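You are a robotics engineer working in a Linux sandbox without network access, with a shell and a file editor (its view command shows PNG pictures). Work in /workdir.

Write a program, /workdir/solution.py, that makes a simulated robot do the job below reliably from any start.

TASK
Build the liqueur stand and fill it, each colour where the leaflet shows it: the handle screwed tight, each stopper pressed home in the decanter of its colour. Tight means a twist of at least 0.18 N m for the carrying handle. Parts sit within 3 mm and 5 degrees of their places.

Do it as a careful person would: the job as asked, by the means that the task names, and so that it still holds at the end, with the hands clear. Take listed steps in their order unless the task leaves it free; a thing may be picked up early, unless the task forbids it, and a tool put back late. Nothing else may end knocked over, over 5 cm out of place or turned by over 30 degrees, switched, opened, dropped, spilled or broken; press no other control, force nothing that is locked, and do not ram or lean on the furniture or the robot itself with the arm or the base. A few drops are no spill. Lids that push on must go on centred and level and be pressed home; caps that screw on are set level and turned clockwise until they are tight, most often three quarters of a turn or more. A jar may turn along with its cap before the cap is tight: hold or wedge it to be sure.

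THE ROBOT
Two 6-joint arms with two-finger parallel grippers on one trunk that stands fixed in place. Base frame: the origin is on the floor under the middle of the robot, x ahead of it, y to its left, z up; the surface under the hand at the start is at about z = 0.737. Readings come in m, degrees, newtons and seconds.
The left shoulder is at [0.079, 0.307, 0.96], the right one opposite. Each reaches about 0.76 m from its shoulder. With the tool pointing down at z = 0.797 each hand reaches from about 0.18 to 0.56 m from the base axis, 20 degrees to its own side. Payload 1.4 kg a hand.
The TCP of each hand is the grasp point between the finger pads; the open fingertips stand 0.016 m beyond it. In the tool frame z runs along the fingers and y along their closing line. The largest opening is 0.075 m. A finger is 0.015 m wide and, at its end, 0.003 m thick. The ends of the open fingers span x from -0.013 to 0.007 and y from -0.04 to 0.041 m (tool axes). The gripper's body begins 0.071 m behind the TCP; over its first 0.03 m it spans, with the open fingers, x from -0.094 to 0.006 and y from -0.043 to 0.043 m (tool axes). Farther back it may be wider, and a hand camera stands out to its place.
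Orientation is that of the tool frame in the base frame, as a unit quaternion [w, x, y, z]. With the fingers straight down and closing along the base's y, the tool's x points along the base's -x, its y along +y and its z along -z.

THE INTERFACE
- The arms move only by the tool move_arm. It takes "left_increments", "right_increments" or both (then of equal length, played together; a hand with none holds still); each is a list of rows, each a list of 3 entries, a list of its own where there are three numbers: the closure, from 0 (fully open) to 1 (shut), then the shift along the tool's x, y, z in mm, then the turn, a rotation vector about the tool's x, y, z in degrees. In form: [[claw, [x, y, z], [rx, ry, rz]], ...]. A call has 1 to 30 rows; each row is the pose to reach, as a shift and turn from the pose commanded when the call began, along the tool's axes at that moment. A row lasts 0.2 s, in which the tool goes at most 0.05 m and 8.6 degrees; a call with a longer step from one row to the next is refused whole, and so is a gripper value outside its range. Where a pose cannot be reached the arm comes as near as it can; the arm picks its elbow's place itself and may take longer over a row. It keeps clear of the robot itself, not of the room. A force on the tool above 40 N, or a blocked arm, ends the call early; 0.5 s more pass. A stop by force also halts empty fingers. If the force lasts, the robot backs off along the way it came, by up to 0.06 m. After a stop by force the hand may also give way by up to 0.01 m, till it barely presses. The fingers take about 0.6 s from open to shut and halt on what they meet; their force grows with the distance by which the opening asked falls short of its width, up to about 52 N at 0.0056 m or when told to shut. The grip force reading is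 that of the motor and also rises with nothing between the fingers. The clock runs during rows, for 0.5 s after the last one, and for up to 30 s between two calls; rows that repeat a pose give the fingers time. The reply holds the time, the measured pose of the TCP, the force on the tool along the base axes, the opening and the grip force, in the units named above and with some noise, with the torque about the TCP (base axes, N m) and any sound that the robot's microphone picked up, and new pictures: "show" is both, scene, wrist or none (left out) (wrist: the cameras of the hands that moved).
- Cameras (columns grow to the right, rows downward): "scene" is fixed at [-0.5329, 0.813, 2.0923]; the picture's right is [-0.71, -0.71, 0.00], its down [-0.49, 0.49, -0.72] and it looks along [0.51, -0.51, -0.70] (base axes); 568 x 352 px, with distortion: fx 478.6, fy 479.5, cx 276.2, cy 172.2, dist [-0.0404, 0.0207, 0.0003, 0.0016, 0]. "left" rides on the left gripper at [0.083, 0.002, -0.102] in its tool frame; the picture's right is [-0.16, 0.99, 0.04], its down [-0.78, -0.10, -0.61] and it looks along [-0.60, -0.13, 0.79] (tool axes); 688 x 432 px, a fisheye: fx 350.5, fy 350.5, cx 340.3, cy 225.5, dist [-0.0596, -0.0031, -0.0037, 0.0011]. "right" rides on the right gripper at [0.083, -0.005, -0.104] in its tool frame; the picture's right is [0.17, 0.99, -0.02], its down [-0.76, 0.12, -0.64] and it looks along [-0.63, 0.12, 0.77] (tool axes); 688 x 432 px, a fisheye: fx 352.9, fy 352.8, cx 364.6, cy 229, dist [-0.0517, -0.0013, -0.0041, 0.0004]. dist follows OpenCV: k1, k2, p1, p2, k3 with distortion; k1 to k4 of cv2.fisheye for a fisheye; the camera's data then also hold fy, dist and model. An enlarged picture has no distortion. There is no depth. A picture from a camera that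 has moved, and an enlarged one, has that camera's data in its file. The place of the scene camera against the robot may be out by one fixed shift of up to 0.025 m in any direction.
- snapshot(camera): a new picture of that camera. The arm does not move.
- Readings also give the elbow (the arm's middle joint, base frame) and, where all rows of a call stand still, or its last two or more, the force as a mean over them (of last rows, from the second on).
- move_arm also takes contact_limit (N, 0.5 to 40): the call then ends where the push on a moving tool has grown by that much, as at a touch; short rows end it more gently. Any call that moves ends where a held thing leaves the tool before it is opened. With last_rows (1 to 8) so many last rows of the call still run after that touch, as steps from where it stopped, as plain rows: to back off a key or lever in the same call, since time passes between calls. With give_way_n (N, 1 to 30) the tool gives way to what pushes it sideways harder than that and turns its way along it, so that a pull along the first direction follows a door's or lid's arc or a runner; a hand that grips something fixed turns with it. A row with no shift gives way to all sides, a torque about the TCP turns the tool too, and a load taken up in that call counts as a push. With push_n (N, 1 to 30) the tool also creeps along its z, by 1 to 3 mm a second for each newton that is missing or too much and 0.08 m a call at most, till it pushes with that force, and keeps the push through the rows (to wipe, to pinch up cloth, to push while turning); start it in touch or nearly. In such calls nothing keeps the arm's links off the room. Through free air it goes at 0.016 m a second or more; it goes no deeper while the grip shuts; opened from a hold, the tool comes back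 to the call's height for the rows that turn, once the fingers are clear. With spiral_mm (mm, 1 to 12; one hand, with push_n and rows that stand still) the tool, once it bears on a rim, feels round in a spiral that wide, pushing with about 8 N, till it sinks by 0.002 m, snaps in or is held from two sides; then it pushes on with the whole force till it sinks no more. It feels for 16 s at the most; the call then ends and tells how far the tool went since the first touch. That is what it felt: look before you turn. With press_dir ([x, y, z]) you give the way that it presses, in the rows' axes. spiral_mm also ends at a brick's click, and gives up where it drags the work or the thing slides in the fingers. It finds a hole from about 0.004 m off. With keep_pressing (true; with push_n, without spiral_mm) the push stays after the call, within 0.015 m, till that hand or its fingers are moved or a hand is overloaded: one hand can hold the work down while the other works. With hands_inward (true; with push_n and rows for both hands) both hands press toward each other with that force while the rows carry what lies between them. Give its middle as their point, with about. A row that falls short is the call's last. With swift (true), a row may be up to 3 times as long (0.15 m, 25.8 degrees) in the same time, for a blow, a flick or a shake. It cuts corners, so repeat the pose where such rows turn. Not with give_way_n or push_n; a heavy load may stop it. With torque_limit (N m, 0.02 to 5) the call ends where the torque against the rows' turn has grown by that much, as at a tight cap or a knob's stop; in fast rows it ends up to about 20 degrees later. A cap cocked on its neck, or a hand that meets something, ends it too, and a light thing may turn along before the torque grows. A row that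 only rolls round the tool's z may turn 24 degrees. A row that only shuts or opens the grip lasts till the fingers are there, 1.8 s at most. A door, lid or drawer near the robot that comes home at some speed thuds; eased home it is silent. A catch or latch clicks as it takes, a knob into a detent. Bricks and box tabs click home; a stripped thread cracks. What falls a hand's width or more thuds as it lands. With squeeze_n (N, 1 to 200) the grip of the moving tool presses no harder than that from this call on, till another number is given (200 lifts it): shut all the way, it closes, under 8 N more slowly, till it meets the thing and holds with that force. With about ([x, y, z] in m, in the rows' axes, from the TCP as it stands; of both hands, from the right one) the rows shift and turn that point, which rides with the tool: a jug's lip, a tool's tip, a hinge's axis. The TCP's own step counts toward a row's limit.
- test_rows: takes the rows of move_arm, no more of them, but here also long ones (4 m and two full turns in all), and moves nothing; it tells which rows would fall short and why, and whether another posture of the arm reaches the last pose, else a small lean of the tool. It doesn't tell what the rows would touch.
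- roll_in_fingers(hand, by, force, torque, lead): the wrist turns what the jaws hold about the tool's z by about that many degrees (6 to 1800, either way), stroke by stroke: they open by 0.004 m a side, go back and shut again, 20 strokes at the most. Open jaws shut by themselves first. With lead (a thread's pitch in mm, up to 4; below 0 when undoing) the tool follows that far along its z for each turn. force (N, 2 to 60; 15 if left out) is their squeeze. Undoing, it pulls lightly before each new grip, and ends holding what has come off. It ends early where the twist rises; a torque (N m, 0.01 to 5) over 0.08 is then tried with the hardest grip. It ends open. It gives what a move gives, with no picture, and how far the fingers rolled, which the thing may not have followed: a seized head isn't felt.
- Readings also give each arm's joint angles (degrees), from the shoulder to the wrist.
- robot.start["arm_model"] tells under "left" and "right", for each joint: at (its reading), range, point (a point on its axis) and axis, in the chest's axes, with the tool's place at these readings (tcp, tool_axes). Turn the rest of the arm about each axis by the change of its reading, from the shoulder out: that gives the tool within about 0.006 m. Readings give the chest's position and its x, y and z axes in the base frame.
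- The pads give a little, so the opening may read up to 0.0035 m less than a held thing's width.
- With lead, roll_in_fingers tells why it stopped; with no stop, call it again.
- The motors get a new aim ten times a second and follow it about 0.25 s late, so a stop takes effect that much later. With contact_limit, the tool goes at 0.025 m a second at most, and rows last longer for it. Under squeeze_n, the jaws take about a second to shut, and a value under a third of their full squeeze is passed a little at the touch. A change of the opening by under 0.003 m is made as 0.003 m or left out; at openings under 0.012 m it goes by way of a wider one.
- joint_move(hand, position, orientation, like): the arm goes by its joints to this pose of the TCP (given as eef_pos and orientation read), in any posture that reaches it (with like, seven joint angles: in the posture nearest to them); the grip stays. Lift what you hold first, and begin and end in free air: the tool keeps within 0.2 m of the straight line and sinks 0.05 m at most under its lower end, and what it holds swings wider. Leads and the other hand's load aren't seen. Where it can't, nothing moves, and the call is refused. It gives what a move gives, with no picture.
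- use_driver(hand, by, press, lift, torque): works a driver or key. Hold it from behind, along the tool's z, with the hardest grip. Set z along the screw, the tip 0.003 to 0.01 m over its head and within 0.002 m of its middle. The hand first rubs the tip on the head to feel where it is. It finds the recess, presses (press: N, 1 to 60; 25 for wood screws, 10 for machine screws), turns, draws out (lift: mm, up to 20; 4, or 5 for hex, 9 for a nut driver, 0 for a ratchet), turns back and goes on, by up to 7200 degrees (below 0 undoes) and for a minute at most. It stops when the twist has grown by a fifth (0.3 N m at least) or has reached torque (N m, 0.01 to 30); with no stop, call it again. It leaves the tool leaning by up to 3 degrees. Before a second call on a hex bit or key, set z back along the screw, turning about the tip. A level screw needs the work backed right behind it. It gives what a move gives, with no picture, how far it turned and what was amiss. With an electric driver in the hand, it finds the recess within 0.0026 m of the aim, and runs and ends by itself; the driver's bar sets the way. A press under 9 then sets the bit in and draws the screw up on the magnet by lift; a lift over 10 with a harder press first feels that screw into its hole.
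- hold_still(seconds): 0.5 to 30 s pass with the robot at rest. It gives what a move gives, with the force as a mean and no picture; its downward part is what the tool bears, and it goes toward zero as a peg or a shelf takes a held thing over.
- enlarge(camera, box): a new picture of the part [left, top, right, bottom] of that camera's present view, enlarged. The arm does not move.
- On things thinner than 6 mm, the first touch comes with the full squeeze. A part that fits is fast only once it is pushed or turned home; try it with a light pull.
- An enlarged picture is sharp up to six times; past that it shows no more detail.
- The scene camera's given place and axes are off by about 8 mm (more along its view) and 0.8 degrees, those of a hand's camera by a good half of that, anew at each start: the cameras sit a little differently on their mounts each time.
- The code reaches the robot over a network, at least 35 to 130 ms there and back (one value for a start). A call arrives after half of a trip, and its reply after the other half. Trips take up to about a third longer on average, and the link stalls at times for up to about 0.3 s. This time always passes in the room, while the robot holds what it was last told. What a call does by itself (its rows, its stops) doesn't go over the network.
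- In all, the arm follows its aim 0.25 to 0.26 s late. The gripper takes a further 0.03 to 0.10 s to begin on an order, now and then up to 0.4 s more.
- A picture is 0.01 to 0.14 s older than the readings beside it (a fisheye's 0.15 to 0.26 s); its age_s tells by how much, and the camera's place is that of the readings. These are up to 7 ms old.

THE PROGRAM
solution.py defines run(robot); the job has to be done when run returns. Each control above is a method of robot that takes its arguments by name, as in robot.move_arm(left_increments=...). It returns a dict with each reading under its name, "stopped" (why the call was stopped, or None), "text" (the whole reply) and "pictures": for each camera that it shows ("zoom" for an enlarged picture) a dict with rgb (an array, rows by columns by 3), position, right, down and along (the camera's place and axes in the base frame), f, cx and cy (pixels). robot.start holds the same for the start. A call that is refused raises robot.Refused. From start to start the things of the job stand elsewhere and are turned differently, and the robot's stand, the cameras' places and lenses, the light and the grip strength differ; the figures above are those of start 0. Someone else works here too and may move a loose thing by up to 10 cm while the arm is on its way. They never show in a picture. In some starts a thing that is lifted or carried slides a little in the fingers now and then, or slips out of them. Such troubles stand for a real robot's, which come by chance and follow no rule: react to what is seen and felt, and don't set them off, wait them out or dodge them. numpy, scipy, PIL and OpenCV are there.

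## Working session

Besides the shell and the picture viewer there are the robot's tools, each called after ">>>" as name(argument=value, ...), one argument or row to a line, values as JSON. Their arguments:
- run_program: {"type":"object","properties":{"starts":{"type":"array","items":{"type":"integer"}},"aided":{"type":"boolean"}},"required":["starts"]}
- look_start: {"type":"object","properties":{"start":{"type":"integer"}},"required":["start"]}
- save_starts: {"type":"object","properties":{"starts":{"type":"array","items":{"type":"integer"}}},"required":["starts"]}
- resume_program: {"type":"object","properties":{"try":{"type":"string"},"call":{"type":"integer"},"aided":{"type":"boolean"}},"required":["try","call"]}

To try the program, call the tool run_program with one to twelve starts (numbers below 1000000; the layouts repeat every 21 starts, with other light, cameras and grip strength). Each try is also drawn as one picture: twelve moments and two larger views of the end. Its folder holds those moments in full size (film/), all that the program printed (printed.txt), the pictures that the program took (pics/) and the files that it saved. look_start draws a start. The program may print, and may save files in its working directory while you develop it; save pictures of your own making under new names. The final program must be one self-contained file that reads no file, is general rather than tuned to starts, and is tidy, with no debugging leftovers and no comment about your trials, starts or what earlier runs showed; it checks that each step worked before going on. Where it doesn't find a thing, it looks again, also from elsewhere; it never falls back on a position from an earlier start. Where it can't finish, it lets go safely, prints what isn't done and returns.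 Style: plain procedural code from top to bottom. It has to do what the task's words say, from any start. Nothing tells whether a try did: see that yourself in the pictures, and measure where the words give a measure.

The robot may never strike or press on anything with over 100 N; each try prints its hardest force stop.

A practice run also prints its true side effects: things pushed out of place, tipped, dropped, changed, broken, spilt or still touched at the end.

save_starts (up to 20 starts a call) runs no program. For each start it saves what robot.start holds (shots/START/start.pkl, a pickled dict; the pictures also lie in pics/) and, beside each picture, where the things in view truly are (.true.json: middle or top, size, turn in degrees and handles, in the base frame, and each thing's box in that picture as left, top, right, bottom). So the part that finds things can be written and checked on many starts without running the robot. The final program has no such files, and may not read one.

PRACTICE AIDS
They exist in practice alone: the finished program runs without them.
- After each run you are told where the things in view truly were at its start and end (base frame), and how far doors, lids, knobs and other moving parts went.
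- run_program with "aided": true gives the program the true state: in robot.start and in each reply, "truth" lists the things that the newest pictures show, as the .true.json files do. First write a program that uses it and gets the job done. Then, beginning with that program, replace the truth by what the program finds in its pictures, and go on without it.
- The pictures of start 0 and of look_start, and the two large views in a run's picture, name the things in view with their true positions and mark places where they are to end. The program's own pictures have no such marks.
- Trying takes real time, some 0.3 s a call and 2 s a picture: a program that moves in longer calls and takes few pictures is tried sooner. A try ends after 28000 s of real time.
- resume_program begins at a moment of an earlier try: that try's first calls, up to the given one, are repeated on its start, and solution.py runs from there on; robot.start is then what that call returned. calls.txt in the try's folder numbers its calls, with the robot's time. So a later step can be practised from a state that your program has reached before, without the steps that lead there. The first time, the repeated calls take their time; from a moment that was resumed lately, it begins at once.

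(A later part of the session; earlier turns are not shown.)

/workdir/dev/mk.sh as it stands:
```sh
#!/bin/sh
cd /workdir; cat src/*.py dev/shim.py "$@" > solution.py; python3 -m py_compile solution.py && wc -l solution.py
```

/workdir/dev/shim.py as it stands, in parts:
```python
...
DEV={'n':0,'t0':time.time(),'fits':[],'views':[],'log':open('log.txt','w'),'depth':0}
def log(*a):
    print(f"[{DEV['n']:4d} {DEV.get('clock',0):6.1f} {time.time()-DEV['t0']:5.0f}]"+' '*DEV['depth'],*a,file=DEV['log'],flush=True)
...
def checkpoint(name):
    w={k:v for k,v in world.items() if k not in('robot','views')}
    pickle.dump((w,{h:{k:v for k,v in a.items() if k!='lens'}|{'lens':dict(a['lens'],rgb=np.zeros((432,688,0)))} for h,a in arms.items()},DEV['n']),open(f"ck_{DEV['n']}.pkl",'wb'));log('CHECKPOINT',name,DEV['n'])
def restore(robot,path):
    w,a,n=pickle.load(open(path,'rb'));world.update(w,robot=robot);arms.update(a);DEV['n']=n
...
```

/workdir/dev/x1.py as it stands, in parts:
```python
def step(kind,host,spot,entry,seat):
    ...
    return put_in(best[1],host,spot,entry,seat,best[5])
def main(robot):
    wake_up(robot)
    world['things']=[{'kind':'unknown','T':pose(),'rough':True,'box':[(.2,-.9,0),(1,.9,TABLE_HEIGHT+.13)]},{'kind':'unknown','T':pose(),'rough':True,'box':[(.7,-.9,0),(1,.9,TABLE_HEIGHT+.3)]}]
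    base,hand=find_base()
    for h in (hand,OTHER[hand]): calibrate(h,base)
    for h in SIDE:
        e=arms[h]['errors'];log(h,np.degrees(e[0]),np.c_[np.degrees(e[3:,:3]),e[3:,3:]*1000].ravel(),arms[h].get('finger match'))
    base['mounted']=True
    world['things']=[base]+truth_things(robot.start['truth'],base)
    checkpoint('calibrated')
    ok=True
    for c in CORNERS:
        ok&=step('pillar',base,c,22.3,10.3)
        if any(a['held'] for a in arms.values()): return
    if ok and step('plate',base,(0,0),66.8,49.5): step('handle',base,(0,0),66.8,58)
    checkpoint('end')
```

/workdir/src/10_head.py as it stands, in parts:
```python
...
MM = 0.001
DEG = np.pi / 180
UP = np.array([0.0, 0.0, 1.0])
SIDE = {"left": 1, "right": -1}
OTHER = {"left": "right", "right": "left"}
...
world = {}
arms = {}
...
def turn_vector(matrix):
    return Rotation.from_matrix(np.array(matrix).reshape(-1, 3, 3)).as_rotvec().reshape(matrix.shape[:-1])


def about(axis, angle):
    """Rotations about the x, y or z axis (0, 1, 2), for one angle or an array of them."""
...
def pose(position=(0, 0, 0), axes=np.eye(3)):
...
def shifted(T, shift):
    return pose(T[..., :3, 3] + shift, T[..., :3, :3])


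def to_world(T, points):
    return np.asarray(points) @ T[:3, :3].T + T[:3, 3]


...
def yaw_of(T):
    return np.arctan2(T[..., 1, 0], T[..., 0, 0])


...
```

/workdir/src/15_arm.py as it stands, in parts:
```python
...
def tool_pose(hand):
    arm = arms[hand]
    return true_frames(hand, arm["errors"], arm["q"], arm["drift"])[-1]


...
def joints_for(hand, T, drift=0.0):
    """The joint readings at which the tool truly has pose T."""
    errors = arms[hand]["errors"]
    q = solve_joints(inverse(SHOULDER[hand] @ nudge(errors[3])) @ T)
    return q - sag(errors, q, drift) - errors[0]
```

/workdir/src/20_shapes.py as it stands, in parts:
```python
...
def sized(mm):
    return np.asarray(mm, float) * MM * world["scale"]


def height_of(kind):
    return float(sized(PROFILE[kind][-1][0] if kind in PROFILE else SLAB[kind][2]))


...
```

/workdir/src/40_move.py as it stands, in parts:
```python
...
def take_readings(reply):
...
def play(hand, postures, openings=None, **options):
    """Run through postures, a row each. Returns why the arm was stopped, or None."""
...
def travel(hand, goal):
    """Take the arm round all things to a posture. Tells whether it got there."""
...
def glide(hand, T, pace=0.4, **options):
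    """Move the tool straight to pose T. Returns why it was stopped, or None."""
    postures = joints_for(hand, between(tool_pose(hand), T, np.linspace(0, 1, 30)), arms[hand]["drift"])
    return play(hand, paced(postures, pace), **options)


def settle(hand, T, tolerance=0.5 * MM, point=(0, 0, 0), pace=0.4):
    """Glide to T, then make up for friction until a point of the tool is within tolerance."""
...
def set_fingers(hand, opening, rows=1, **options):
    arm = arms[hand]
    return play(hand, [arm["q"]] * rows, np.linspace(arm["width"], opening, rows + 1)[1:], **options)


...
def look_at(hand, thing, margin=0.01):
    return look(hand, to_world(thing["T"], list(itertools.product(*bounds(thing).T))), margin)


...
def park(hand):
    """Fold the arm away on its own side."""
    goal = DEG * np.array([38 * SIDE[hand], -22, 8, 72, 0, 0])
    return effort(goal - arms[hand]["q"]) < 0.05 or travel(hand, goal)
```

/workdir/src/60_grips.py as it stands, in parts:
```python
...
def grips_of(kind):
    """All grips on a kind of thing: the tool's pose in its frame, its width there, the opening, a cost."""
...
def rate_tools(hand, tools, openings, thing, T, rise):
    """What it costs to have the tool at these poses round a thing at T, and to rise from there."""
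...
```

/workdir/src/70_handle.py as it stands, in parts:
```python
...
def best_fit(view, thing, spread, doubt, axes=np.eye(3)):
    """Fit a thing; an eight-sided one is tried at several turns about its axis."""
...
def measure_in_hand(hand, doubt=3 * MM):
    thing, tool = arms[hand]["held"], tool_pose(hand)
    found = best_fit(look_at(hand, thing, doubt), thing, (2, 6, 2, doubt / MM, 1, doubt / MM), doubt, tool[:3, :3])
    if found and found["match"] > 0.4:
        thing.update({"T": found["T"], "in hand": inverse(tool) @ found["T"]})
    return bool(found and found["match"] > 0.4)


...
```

View /workdir/v/a.png

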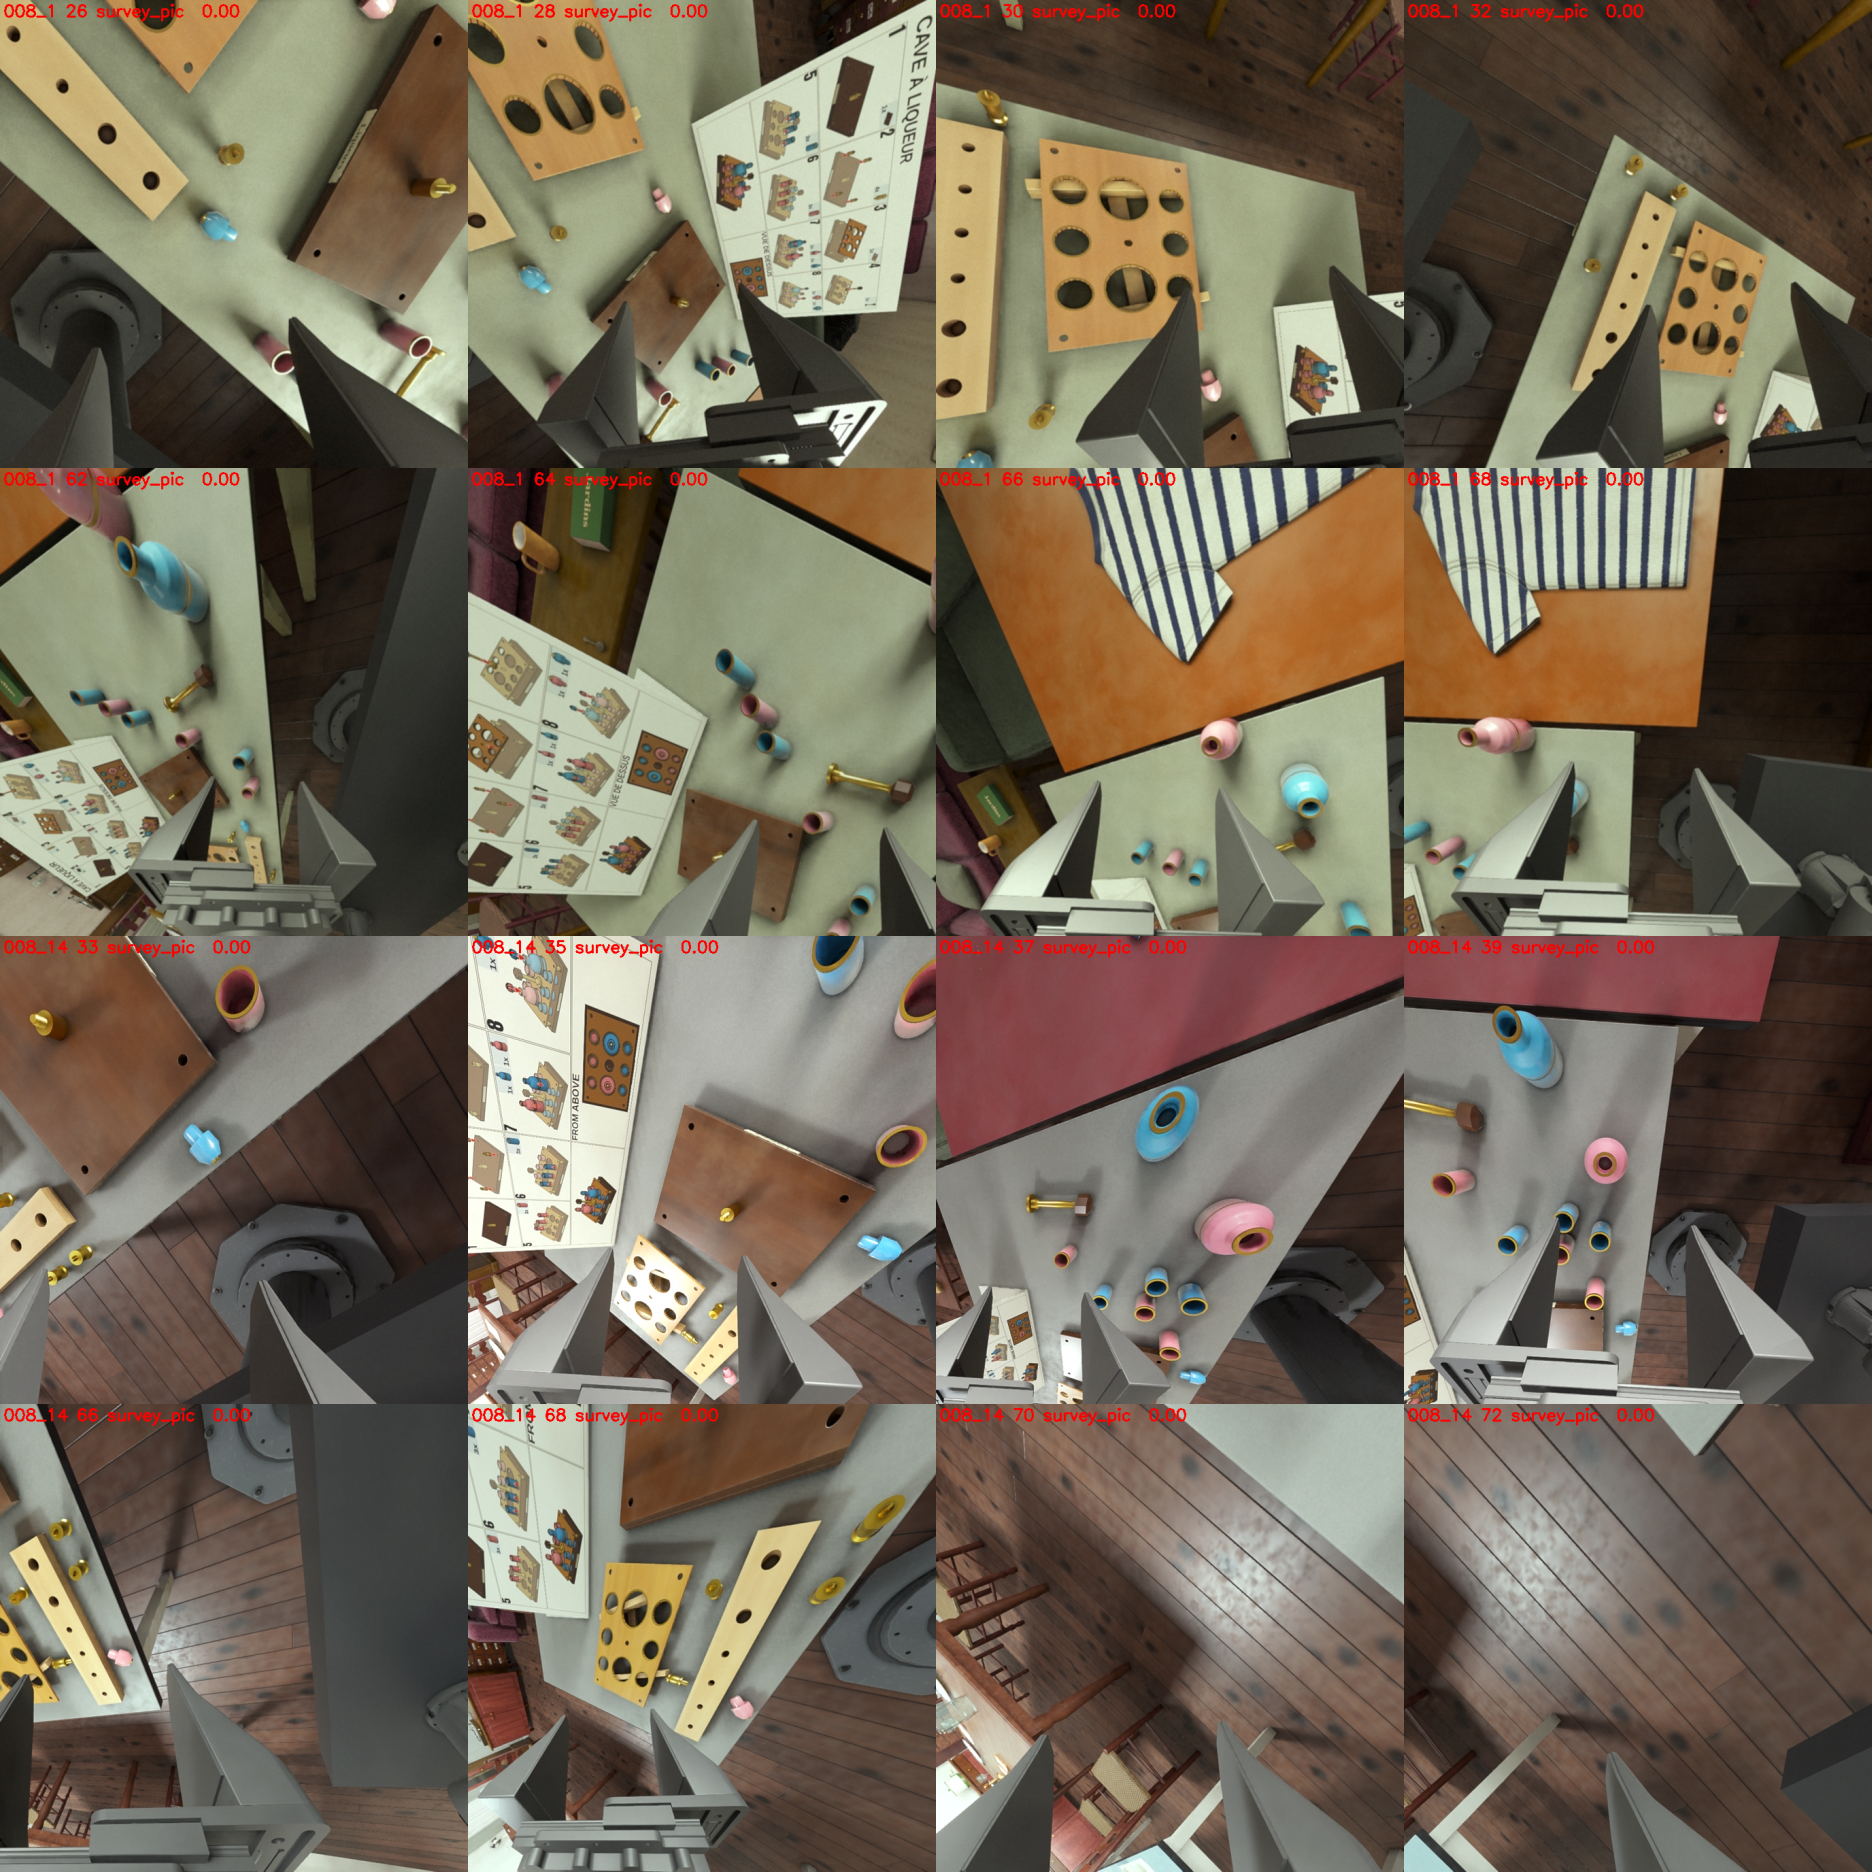

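View /workdir/v/b.png

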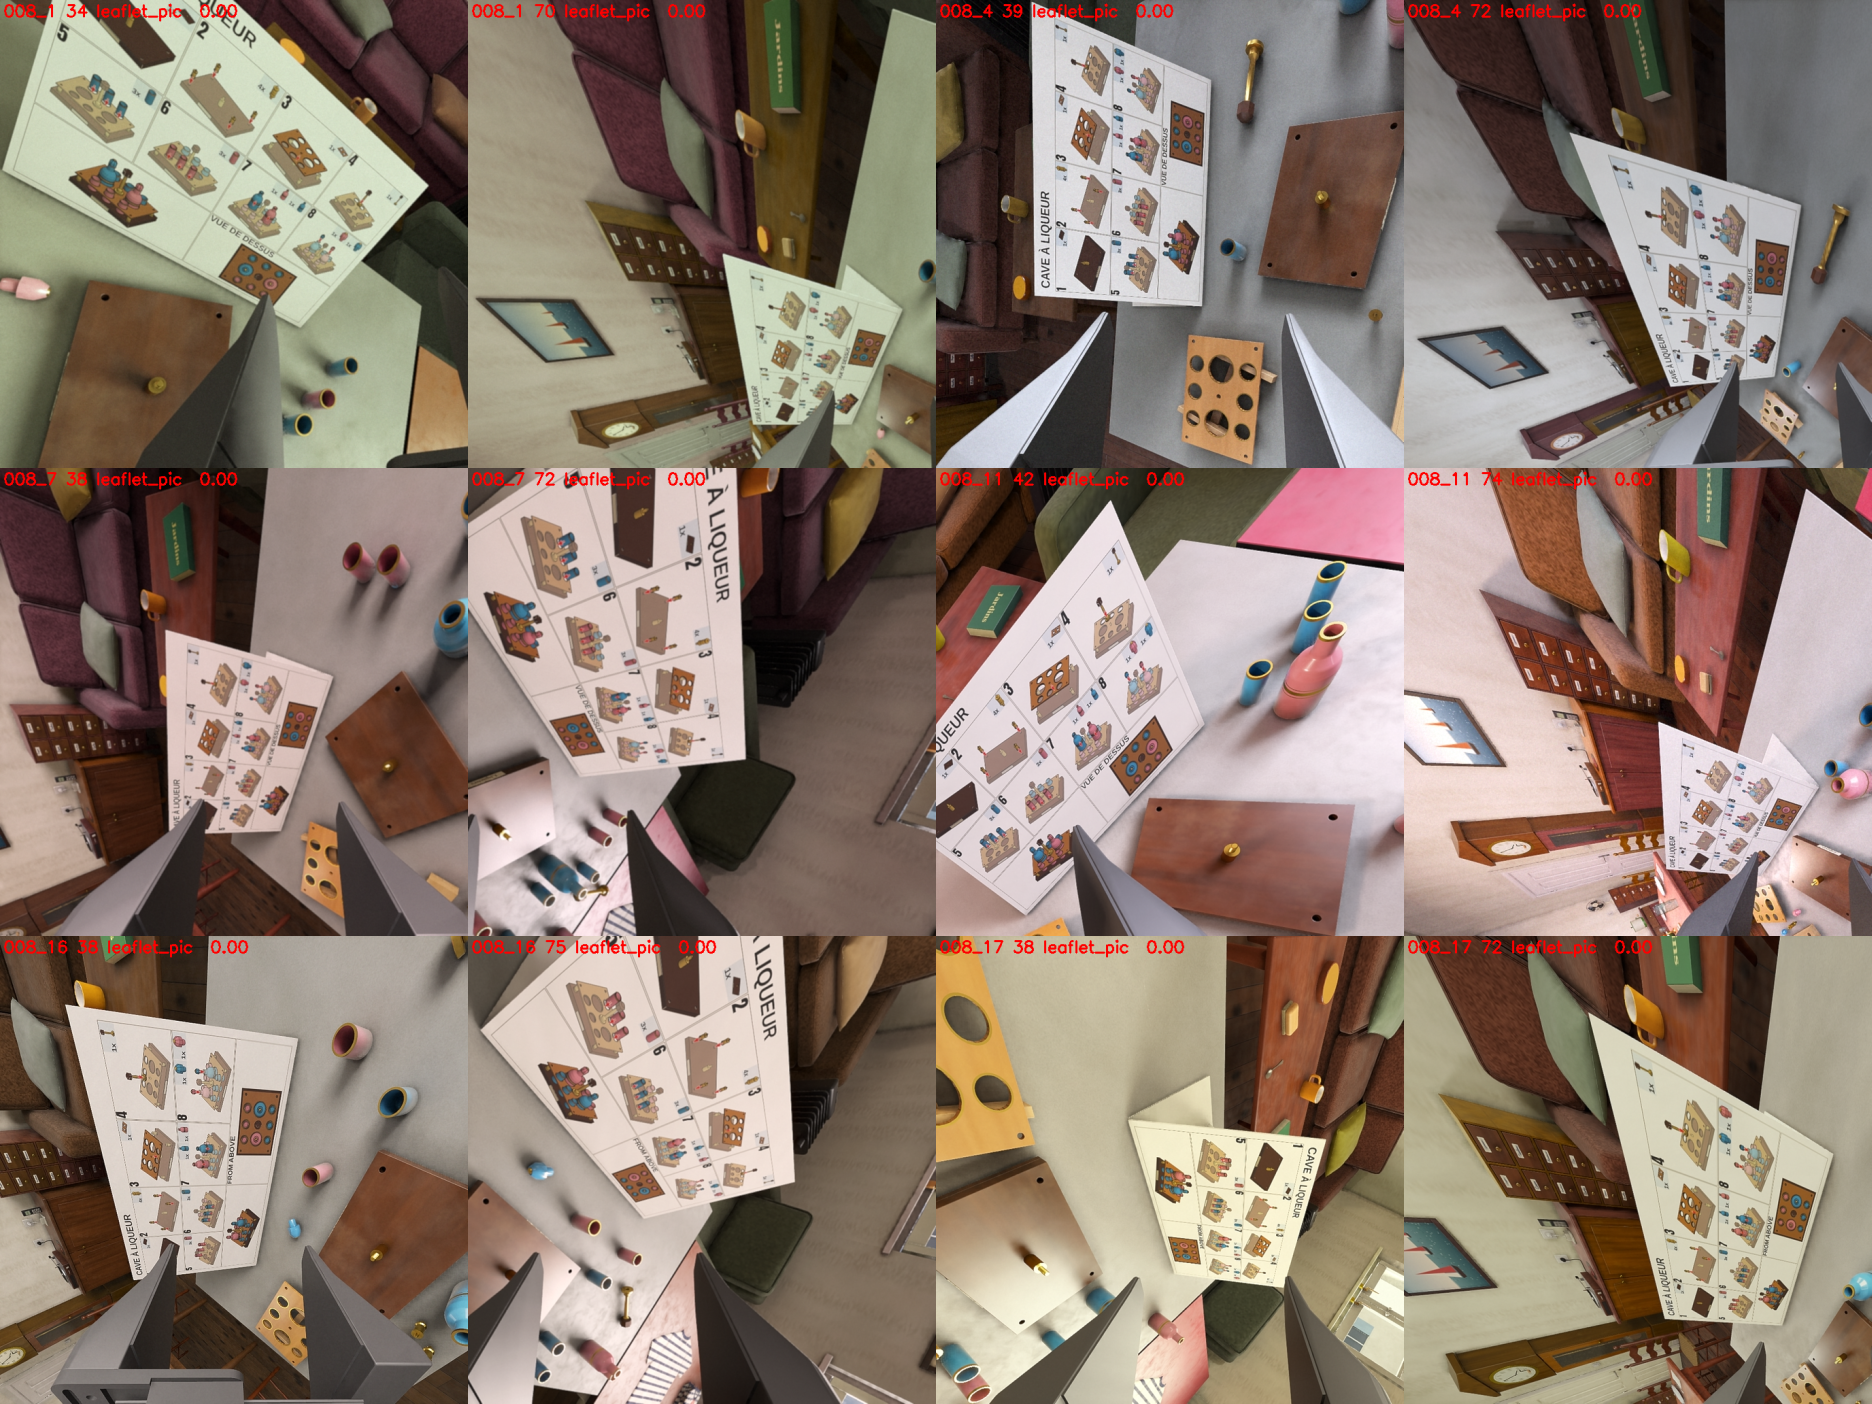

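```bash
cd /workdir/dev && tail -n 4 ../runs/009_start0/calls.txt | cut -c1-200; python3 - <<'E'
s=open('x1.py').read()
open('x4.py','w').write(s[:s.index('def main')]+'''
def arc(hand,tool,axis,opening,thing):
    A=np.arange(-180,181,5)*DEG
    tools=pose(axis,about(2,A))@pose(-axis)@tool
    ok=np.isfinite(rate_tools(hand,tools,np.full(len(A),opening),thing,thing['T'],0.0));i=j=36
    while i>0 and ok[i-1]: i-=1
    while j<72 and ok[j+1]: j+=1
    return A[i],A[j]
def main(robot):
    restore(robot,'/workdir/runs/009_start0/ck_240.pkl');take_readings(robot.start)
    base=world['things'][0];H=[t for t in world['things'] if t['kind']=='handle'][0]
    H['T']=shifted(H['T']@pose((0,0,height_of('handle')),about(1,np.pi)),[-.005,0,0])
    step('handle',base,(0,0),66.8,62)
    checkpoint('on stud');hand='right'
    log('arc',np.degrees(arc(hand,tool_pose(hand),base['T'][:3,3],.045,H)),tool_pose(hand)[:3,2],np.degrees(arms[hand]['q']))
''')
E
./mk.sh dev/x4.py
```

```text
239 331.2 s enlarge
240 335.8 s move_arm
241 339.0 s move_arm
242 339.0 s enlarge
1321 solution.py
```

>>> resume_program(
  try="009_start0",
  call=240,
  aided=true,
)

```text
start 0: the program ran to its end; ended at 377 s after 36 calls; force stops 0; side effects: liqueur handle is still touched; picture: runs/011_start0/film.png
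truly, at the start (base frame, m): liqueur stand base middle [0.467, -0.036, 0.771], turned -89.0 degrees; brass pillar middle [0.402, 0.407, 0.761], turned -72.0 degrees; brass pillar middle [0.289, 0.084, 0.761], turned 51.0 degrees; brass pillar middle [0.328, 0.021, 0.761], turned -171.0 degrees; brass pillar middle [0.307, -0.105, 0.761], turned -133.0 degrees; gallery plate middle [0.509, 0.263, 0.76], turned 103.0 degrees; opaline glass middle [0.408, -0.342, 0.765], turned 113.0 degrees; opaline glass middle [0.365, -0.295, 0.765], turned 34.0 degrees; opaline glass middle [0.621, -0.451, 0.765], turned -155.0 degrees; opaline glass middle [0.332, -0.371, 0.765], turned -56.0 degrees; opaline glass middle [0.613, -0.141, 0.765], turned 146.0 degrees; opaline glass middle [0.32, -0.063, 0.765], turned -49.0 degrees; opaline decanter middle [0.699, -0.434, 0.796], turned 141.0 degrees; opaline decanter middle [0.598, -0.034, 0.796], turned 175.0 degrees; carrying handle middle [0.571, -0.555, 0.753], turned -87.0 degrees; stopper middle [0.283, 0.41, 0.75], turned -74.0 degrees
truly, at the end (base frame, m): liqueur stand base middle [0.467, -0.036, 0.771], turned -89.0 degrees; brass pillar middle [0.534, 0.067, 0.772], turned 54.0 degrees; brass pillar middle [0.4, -0.139, 0.772], turned 164.0 degrees; brass pillar middle [0.536, -0.137, 0.772], turned 168.0 degrees; brass pillar middle [0.398, 0.066, 0.772], turned 52.0 degrees; gallery plate middle [0.467, -0.036, 0.789], turned 90.0 degrees; opaline glass middle [0.408, -0.342, 0.765], turned 113.0 degrees; opaline glass middle [0.365, -0.295, 0.765], turned 34.0 degrees; opaline glass middle [0.621, -0.451, 0.765], turned -155.0 degrees; opaline glass middle [0.332, -0.371, 0.765], turned -56.0 degrees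; opaline glass middle [0.613, -0.141, 0.765], turned 146.0 degrees; opaline glass middle [0.32, -0.063, 0.765], turned -49.0 degrees; opaline decanter middle [0.699, -0.434, 0.796], turned 141.0 degrees; opaline decanter middle [0.598, -0.034, 0.796], turned 175.0 degrees; carrying handle middle [0.467, -0.036, 0.858], turned -69.0 degrees; stopper middle [0.283, 0.41, 0.75], turned -74.0 degrees
```

```bash
cd /workdir/runs; ls; cat 011*/log.txt | cut -c1-5,19-220
```

```text
003_start0
004_start0
004_start13
004_start5
005_start5
007_start0
007_start13
007_start3
007_start8
008_start1
008_start11
008_start14
008_start16
008_start17
008_start19
008_start4
008_start7
009_start0
009_start3
010_start0
011_start0
[ 240] PLAN handle 0.4379004434874016 [ 0.03 -0.61 -0.79]
[ 240] CHECKPOINT before handle 240
[ 240] > pick right handle [ 550.65 -520.7   758.13] 0.03184 0.04484
[ 240]  > travel right [-0.29  1.04 -0.56  0.77 -0.59  1.18]
[ 241]  < travel True cpu 0.0
[ 242]    fit measure handle 0.65/540 d [ 0.51 -1.89  0.24] axis [-1.29 57.28 -0.08] foot [ 554.47 -627.85   16.24]
[ 242]    fit measure handle 0.65/540 d [ 0.51 -1.89  0.24] axis [-1.29 57.28 -0.07] foot [ 554.47 -627.85   16.24]
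[ 242]    fit measure handle 0.31/542 d [ 0.2  -1.91  0.28] axis [-1.68 57.27 -0.01] foot [ 554.56 -627.86   16.22]
[ 243]    glide r [ 4.44 -1.81  1.03] miss [ 0.7  -0.98 -0.25] [-0.04 -0.1   0.24] F [-5.2  2.4 -0.2] [ 0.02 -0.03  0.02] w 45.1 
[ 244]    glide r [ -0.7    0.98 -42.75] miss [ 0.08 -0.79  0.81] [-0.02  0.07  0.19] F [-0.7 -0.1  1.1] [0.03 0.05 0.02] w 45.1 
[ 245]    fit measure handle 0.74/635 d [ 0.14  0.32 -0.41] axis [-1.33 57.28 -0.14] foot [ 554.66 -627.53   15.9 ]
[ 245]    fit measure handle 0.30/617 d [ 0.05  0.83 -0.5 ] axis [-1.49 57.28  0.13] foot [ 554.73 -627.01   15.53]
[ 245]    fit measure handle 0.31/633 d [-0.08  1.61 -0.31] axis [-1.59 57.27  0.26] foot [ 554.7  -626.23   15.59]
[ 246]    glide r [ 0.02  1.11 -3.27] miss [-0.81 -0.19 -0.74] [ 0.21  0.15 -0.19] F [-4.7  0.8  0.5] [0.02 0.06 0.  ] w 45.1 
[ 247]    glide r [0.81 0.19 0.74] miss [0.79 0.15 0.68] [ 0.1  -0.11 -0.19] F [-5.9 -0.3  1.5] [0.06 0.   0.  ] w 45.1 
[ 248]    glide r [-0.79 -0.15 -0.68] miss [-0.3  -0.03 -0.71] [-0.06  0.2  -0.28] F [1.1 0.4 0.2] [ 0.05  0.   -0.02] w 45.1 
[ 249]    glide r [0.3  0.03 0.71] miss [-0.31  0.15 -1.26] [-0.23 -0.23  0.03] F [ 6.5 -1.6  0.1] [ 0.07  0.06 -0.03] w 45.1 
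[ 250]    glide r [ 0.31 -0.15  1.26] miss [1.56 0.2  2.21] [-0.05 -0.25  0.08] F [-6.7  0.9  0.3] [0.01 0.02 0.01] w 45.1 
[ 252]    fit measure_in_hand handle 0.69/543 d [ 0.64 -0.42  0.33] axis [-1.45 57.28 -0.01] foot [ 555.42 -627.94   16.1 ]
[ 252]    fit measure_in_hand handle 0.33/544 d [0.4  1.03 0.43] axis [-1.68 57.27  0.11] foot [ 555.41 -626.49   16.06]
[ 252]    fit measure_in_hand handle 0.31/526 d [0.3  2.02 0.59] axis [-1.75 57.27  0.23] foot [ 555.39 -625.49   16.11]
[ 253]    glide r [-0.25 -0.36 44.92] miss [-1.87  1.43 -3.03] [0.29 0.44 0.08] F [ 1.9 -0.6 -3.4] [ 0.01 -0.05 -0.02] w 31.0 
[ 254]    fit measure_in_hand handle 0.69/575 d [-0.04 -0.01 -0.05] axis [-1.52 57.27  0.34] foot [ 553.38 -626.87   57.28]
[ 254]    fit measure_in_hand handle 0.33/572 d [-0.18  1.34  0.16] axis [-1.6  57.27  0.49] foot [ 553.33 -625.51   57.34]
[ 254]    fit measure_in_hand handle 0.38/555 d [-0.13  2.13  0.34] axis [-1.53 57.27  0.62] foot [ 553.3  -624.73   57.38]
[ 254] < pick True cpu 1.3
[ 254] CHECKPOINT holding handle 254
[ 254] > put_in right base (0,0) 66.8 62 0.04484
[ 254]  > travel right [ 0.23  0.85 -0.4   1.17  0.94  1.48]
[ 257]  < travel True cpu 0.1
[ 258]    fit measure_in_hand handle 0.69/584 d [-0.05 -0.18  0.14] axis [ 0.01  0.37 57.29] foot [459.4  -49.03  97.99]
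[ 258]    fit measure_in_hand handle 0.31/576 d [-0.08 -0.28  0.7 ] axis [-0.02  0.28 57.3 ] foot [459.4  -49.04  98.55]
[ 258]    fit measure_in_hand handle 0.33/580 d [-0.04 -0.25  1.29] axis [ 0.03  0.25 57.3 ] foot [459.39 -48.98  99.14]
[ 260]    glide r [  0.05   1.19 -25.96] miss [0.79 1.28 0.84] [ 0.29 -0.05  0.01] F [ 0.   0.3 -0.4] [-0.04 -0.01  0.  ] w 31.0 
[ 261]    glide r [-0.79 -1.28 -0.84] miss [-0.28  1.28 -1.04] [ 0.33  0.17 -0.06] F [ 1.  -0.5 -0.4] [-0.02  0.04  0.  ] w 31.0 
[ 262]    glide r [ 0.28 -1.28  1.04] miss [-0.33  1.05 -0.24] [ 0.23  0.06 -0.02] F [ 1.6  0.  -2.1] [-0.02 -0.01  0.03] w 31.0 
[ 263]    glide r [ 0.33 -1.05  0.24] miss [0.04 0.52 1.64] [-0.01  0.03  0.23] F [ 4.2 -0.6 -1.4] [0.11 0.03 0.03] w 31.0 
[ 264]    glide r [-0.04 -0.52 -1.64] miss [ 0.07 -0.47  0.57] [-0.02  0.12  0.09] F [ 0.8  0.  -0.3] [-0.01  0.03 -0.01] w 31.0 
[ 265]    fit measure_in_hand handle 0.67/584 d [ 0.08  0.19 -0.05] axis [ 0.07  0.08 57.3 ] foot [459.45 -47.53  72.55]
[ 265]    fit measure_in_hand handle 0.32/574 d [0.   0.12 0.94] axis [ 0.03 -0.16 57.3 ] foot [459.41 -47.35  73.54]
[ 265]    fit measure_in_hand handle 0.27/576 d [0.06 0.12 1.33] axis [ 0.09 -0.17 57.3 ] foot [459.4  -47.34  73.93]
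[ 267]    glide r [-0.11  0.23 -3.5 ] miss [-0.29 -0.34 -2.31] [-0.12  0.03 -0.39] F [ 5.2  0.9 -3.1] [ 0.05 -0.01 -0.05] w 31.0 
[ 268]    glide r [0.29 0.34 2.31] miss [ 0.6  -0.24  0.84] [-0.05 -0.16 -0.01] F [-4.7 -0.6 -1. ] [ 0.02 -0.01  0.01] w 31.0 
[ 269]    glide r [-0.6   0.24 -0.84] miss [ 0.4  -0.38  0.06] [-0.17 -0.08  0.  ] F [ 0.2  0.  -0.6] [ 0.02  0.03 -0.01] w 31.0 
[ 270]    glide r [-0.4   0.38 -0.06] miss [-0.51 -0.43 -1.01] [-0.12  0.08 -0.02] F [0.2 0.4 0.2] [-0.03  0.02  0.01] w 31.0 
[ 271]    glide r [0.51 0.43 1.01] miss [ 0.2 -0.3  0.1] [-0.06 -0.02  0.13] F [-4.4  0.1 -1.4] [-0.02 -0.02  0.  ] w 31.0 
[ 272]    glide r [-0.2   0.3  -4.08] miss [-0.16 -0.45  1.16] [-0.05 -0.06  0.06] F [-1.4  0.4  0.1] [-0.02  0.01  0.01] w 31.0 
[ 273]    glide r [ 0.16  0.45 -5.14] miss [0.29 0.28 0.  ] [-0.06 -0.07  0.06] F [0.5 0.7 1. ] [-0.01  0.02  0.  ] w 31.0 
[ 274]    glide r [-0.29 -0.28  2.19] miss [-0.1   0.3  -1.58] [-0.03 -0.02  0.08] F [-1.6  0.  -2.1] [ 0.03 -0.02  0.  ] w 31.0 
[ 275]    glide r [ 0.1  -0.3  -0.41] miss [0.05 0.42 0.59] [ 0.05 -0.09  0.05] F [-3.6 -0.3 -1.9] [-0.02 -0.04 -0.02] w 31.0 
[ 276]    fit measure_in_hand handle 0.67/584 d [-0.25 -0.65  0.11] axis [-0.03 -0.04 57.3 ] foot [459.37 -47.3   62.  ]
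[ 276]    fit measure_in_hand handle 0.30/581 d [-0.14 -0.66  0.43] axis [ 0.08 -0.04 57.3 ] foot [459.36 -47.31  62.32]
[ 276]    fit measure_in_hand handle 0.29/591 d [-0.08 -0.6   0.55] axis [ 0.14  0.03 57.3 ] foot [459.36 -47.33  62.43]
[ 276] < put_in True cpu 1.1
[ 276] CHECKPOINT on stud 276
[ 276] arc [-15.  10.] [-0.23  0.76 -0.61] [ 13.34  50.87 -19.04  60.8   54.09  84.91]
[ 276] END cpu 3.093456527
```

```bash
cd /workdir/dev && cat > x5.py <<'E'
def best_stroke(H):
    g=grips_of('handle');best=(0,)
    A=np.arange(0,720,7.5)*DEG
    for hand in SIDE:
        for tilt in np.arange(0,100,10):
            G=pose(sized([0,0,104]),about(1,np.pi-tilt*DEG))@pose((0,0,-.003))
            tools=pose(H['T'][:3,3],about(2,yaw_of(H['T'])+np.pi/8-A))@G
            c=rate_tools(hand,tools,np.full(len(A),.045),H,H['T'],0.0);ok=c<2.2
            run=[np.argmin(ok[i:i+48]) for i in range(0,48,6)];i=np.argmax(run)
            if run[i]>best[0]: best=(run[i],hand,tools[i*6],tilt)
            log(hand,tilt,run)
    return best
def main(robot):
    restore(robot,'/workdir/runs/011_start0/ck_276.pkl');take_readings(robot.start)
    base=world['things'][0];hand='right';H=arms[hand]['held']
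    T=tool_pose(hand)
    for z in(2,4,6,8): glide(hand,shifted(T,-UP*z*MM),.1)
    DEV['fitlog']=0
    measure_in_hand(hand);log('foot',(H['T'][:3,3]-base['T'][:3,3])*1000)
    set_fingers(hand,.045,2);arms[hand]['held']=None;H['mounted']=True
    glide(hand,shifted(T,UP*.04))
    f=best_fit(look_at(hand,H),H,(3,3,15,3,3,3),.004);H['T']=f['T'];log('foot',(H['T'][:3,3]-base['T'][:3,3])*1000,np.degrees(H['T'][:3,2]),f['match'])
    n,hand,tool,tilt=best_stroke(H);log(n,hand,tilt);park(OTHER[hand]);arms[hand]['opening']=.045
    travel(hand,joints_for(hand,shifted(tool,UP*.04)));settle(hand,tool,1.5*MM)
    span=min(int((n-1)/6),3)*45;total=0
    for k in range(14):
        f=best_fit(look_at(hand,H),H,(1,1,15,3,3,3),.004);H['T']=f['T'];log('foot',(H['T'][:3,3]-base['T'][:3,3])*1000,np.degrees(H['T'][:3,2]),f['match'],np.degrees(yaw_of(H['T'])),[(t['name'][-6:],t['centre'],t['yaw'],t['tilt']) for t in DEV['truth'] if t['name'][-4:] in('ndle','base')])
        c=to_world(H['T'],sized([0,0,104]));tool=shifted(tool,c-to_world(tool,(0,0,.003)));settle(hand,tool,1*MM)
        checkpoint('stroke')
        play(hand,[arms[hand]['q']]*3,[.036,.03,0]);T=tool_pose(hand)
        def at(a): return shifted(pose(c,about(2,-a*DEG))@pose(-c)@T,-UP*.002)
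        for a in range(15,span+1,15):
            r=play(hand,joints_for(hand,at(a-15+np.arange(1,6)*3.)));total+=15;N=tool_pose(hand)
            log('turn',total,'miss',(N-at(a))[:3,3]*1000,np.degrees(turn_vector(N[:3,:3]@at(a)[:3,:3].T)),arms[hand]['force'],arms[hand]['torque'],arms[hand]['width'])
            if abs(arms[hand]['torque'][2])>.4: checkpoint('tight');return
        set_fingers(hand,.045,2)
        play(hand,joints_for(hand,at(np.linspace(span,0,int(span/6)))))
E
./mk.sh dev/x5.py
```

```text
1329 solution.py
```

>>> resume_program(
  try="011_start0",
  call=276,
  aided=true,
)

```text
start 0: the program ran to its end; ended at 770 s after 242 calls; force stops 2, the hardest at 46 N; side effects: none; picture: runs/012_start0/film.png
truly, at the start (base frame, m): liqueur stand base middle [0.467, -0.036, 0.771], turned -89.0 degrees; brass pillar middle [0.402, 0.407, 0.761], turned -72.0 degrees; brass pillar middle [0.289, 0.084, 0.761], turned 51.0 degrees; brass pillar middle [0.328, 0.021, 0.761], turned -171.0 degrees; brass pillar middle [0.307, -0.105, 0.761], turned -133.0 degrees; gallery plate middle [0.509, 0.263, 0.76], turned 103.0 degrees; opaline glass middle [0.408, -0.342, 0.765], turned 113.0 degrees; opaline glass middle [0.365, -0.295, 0.765], turned 34.0 degrees; opaline glass middle [0.621, -0.451, 0.765], turned -155.0 degrees; opaline glass middle [0.332, -0.371, 0.765], turned -56.0 degrees; opaline glass middle [0.613, -0.141, 0.765], turned 146.0 degrees; opaline glass middle [0.32, -0.063, 0.765], turned -49.0 degrees; opaline decanter middle [0.699, -0.434, 0.796], turned 141.0 degrees; opaline decanter middle [0.598, -0.034, 0.796], turned 175.0 degrees; carrying handle middle [0.571, -0.555, 0.753], turned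 -87.0 degrees; stopper middle [0.283, 0.41, 0.75], turned -74.0 degrees
truly, at the end (base frame, m): liqueur stand base middle [0.467, -0.036, 0.771], turned -89.0 degrees; brass pillar middle [0.534, 0.067, 0.772], turned 54.0 degrees; brass pillar middle [0.4, -0.139, 0.772], turned 164.0 degrees; brass pillar middle [0.536, -0.137, 0.772], turned 168.0 degrees; brass pillar middle [0.398, 0.066, 0.772], turned 52.0 degrees; gallery plate middle [0.466, -0.036, 0.789], turned 91.0 degrees; opaline glass middle [0.408, -0.342, 0.765], turned 113.0 degrees; opaline glass middle [0.365, -0.295, 0.765], turned 34.0 degrees; opaline glass middle [0.621, -0.451, 0.765], turned -155.0 degrees; opaline glass middle [0.332, -0.371, 0.765], turned -56.0 degrees; opaline glass middle [0.613, -0.141, 0.765], turned 146.0 degrees; opaline glass middle [0.32, -0.063, 0.765], turned -49.0 degrees; opaline decanter middle [0.699, -0.434, 0.796], turned 141.0 degrees; opaline decanter middle [0.598, -0.034, 0.796], turned 175.0 degrees; carrying handle middle [0.434, 0.028, 0.807], turned 28.0 degrees; stopper middle [0.283, 0.41, 0.75], turned -74.0 degrees
```

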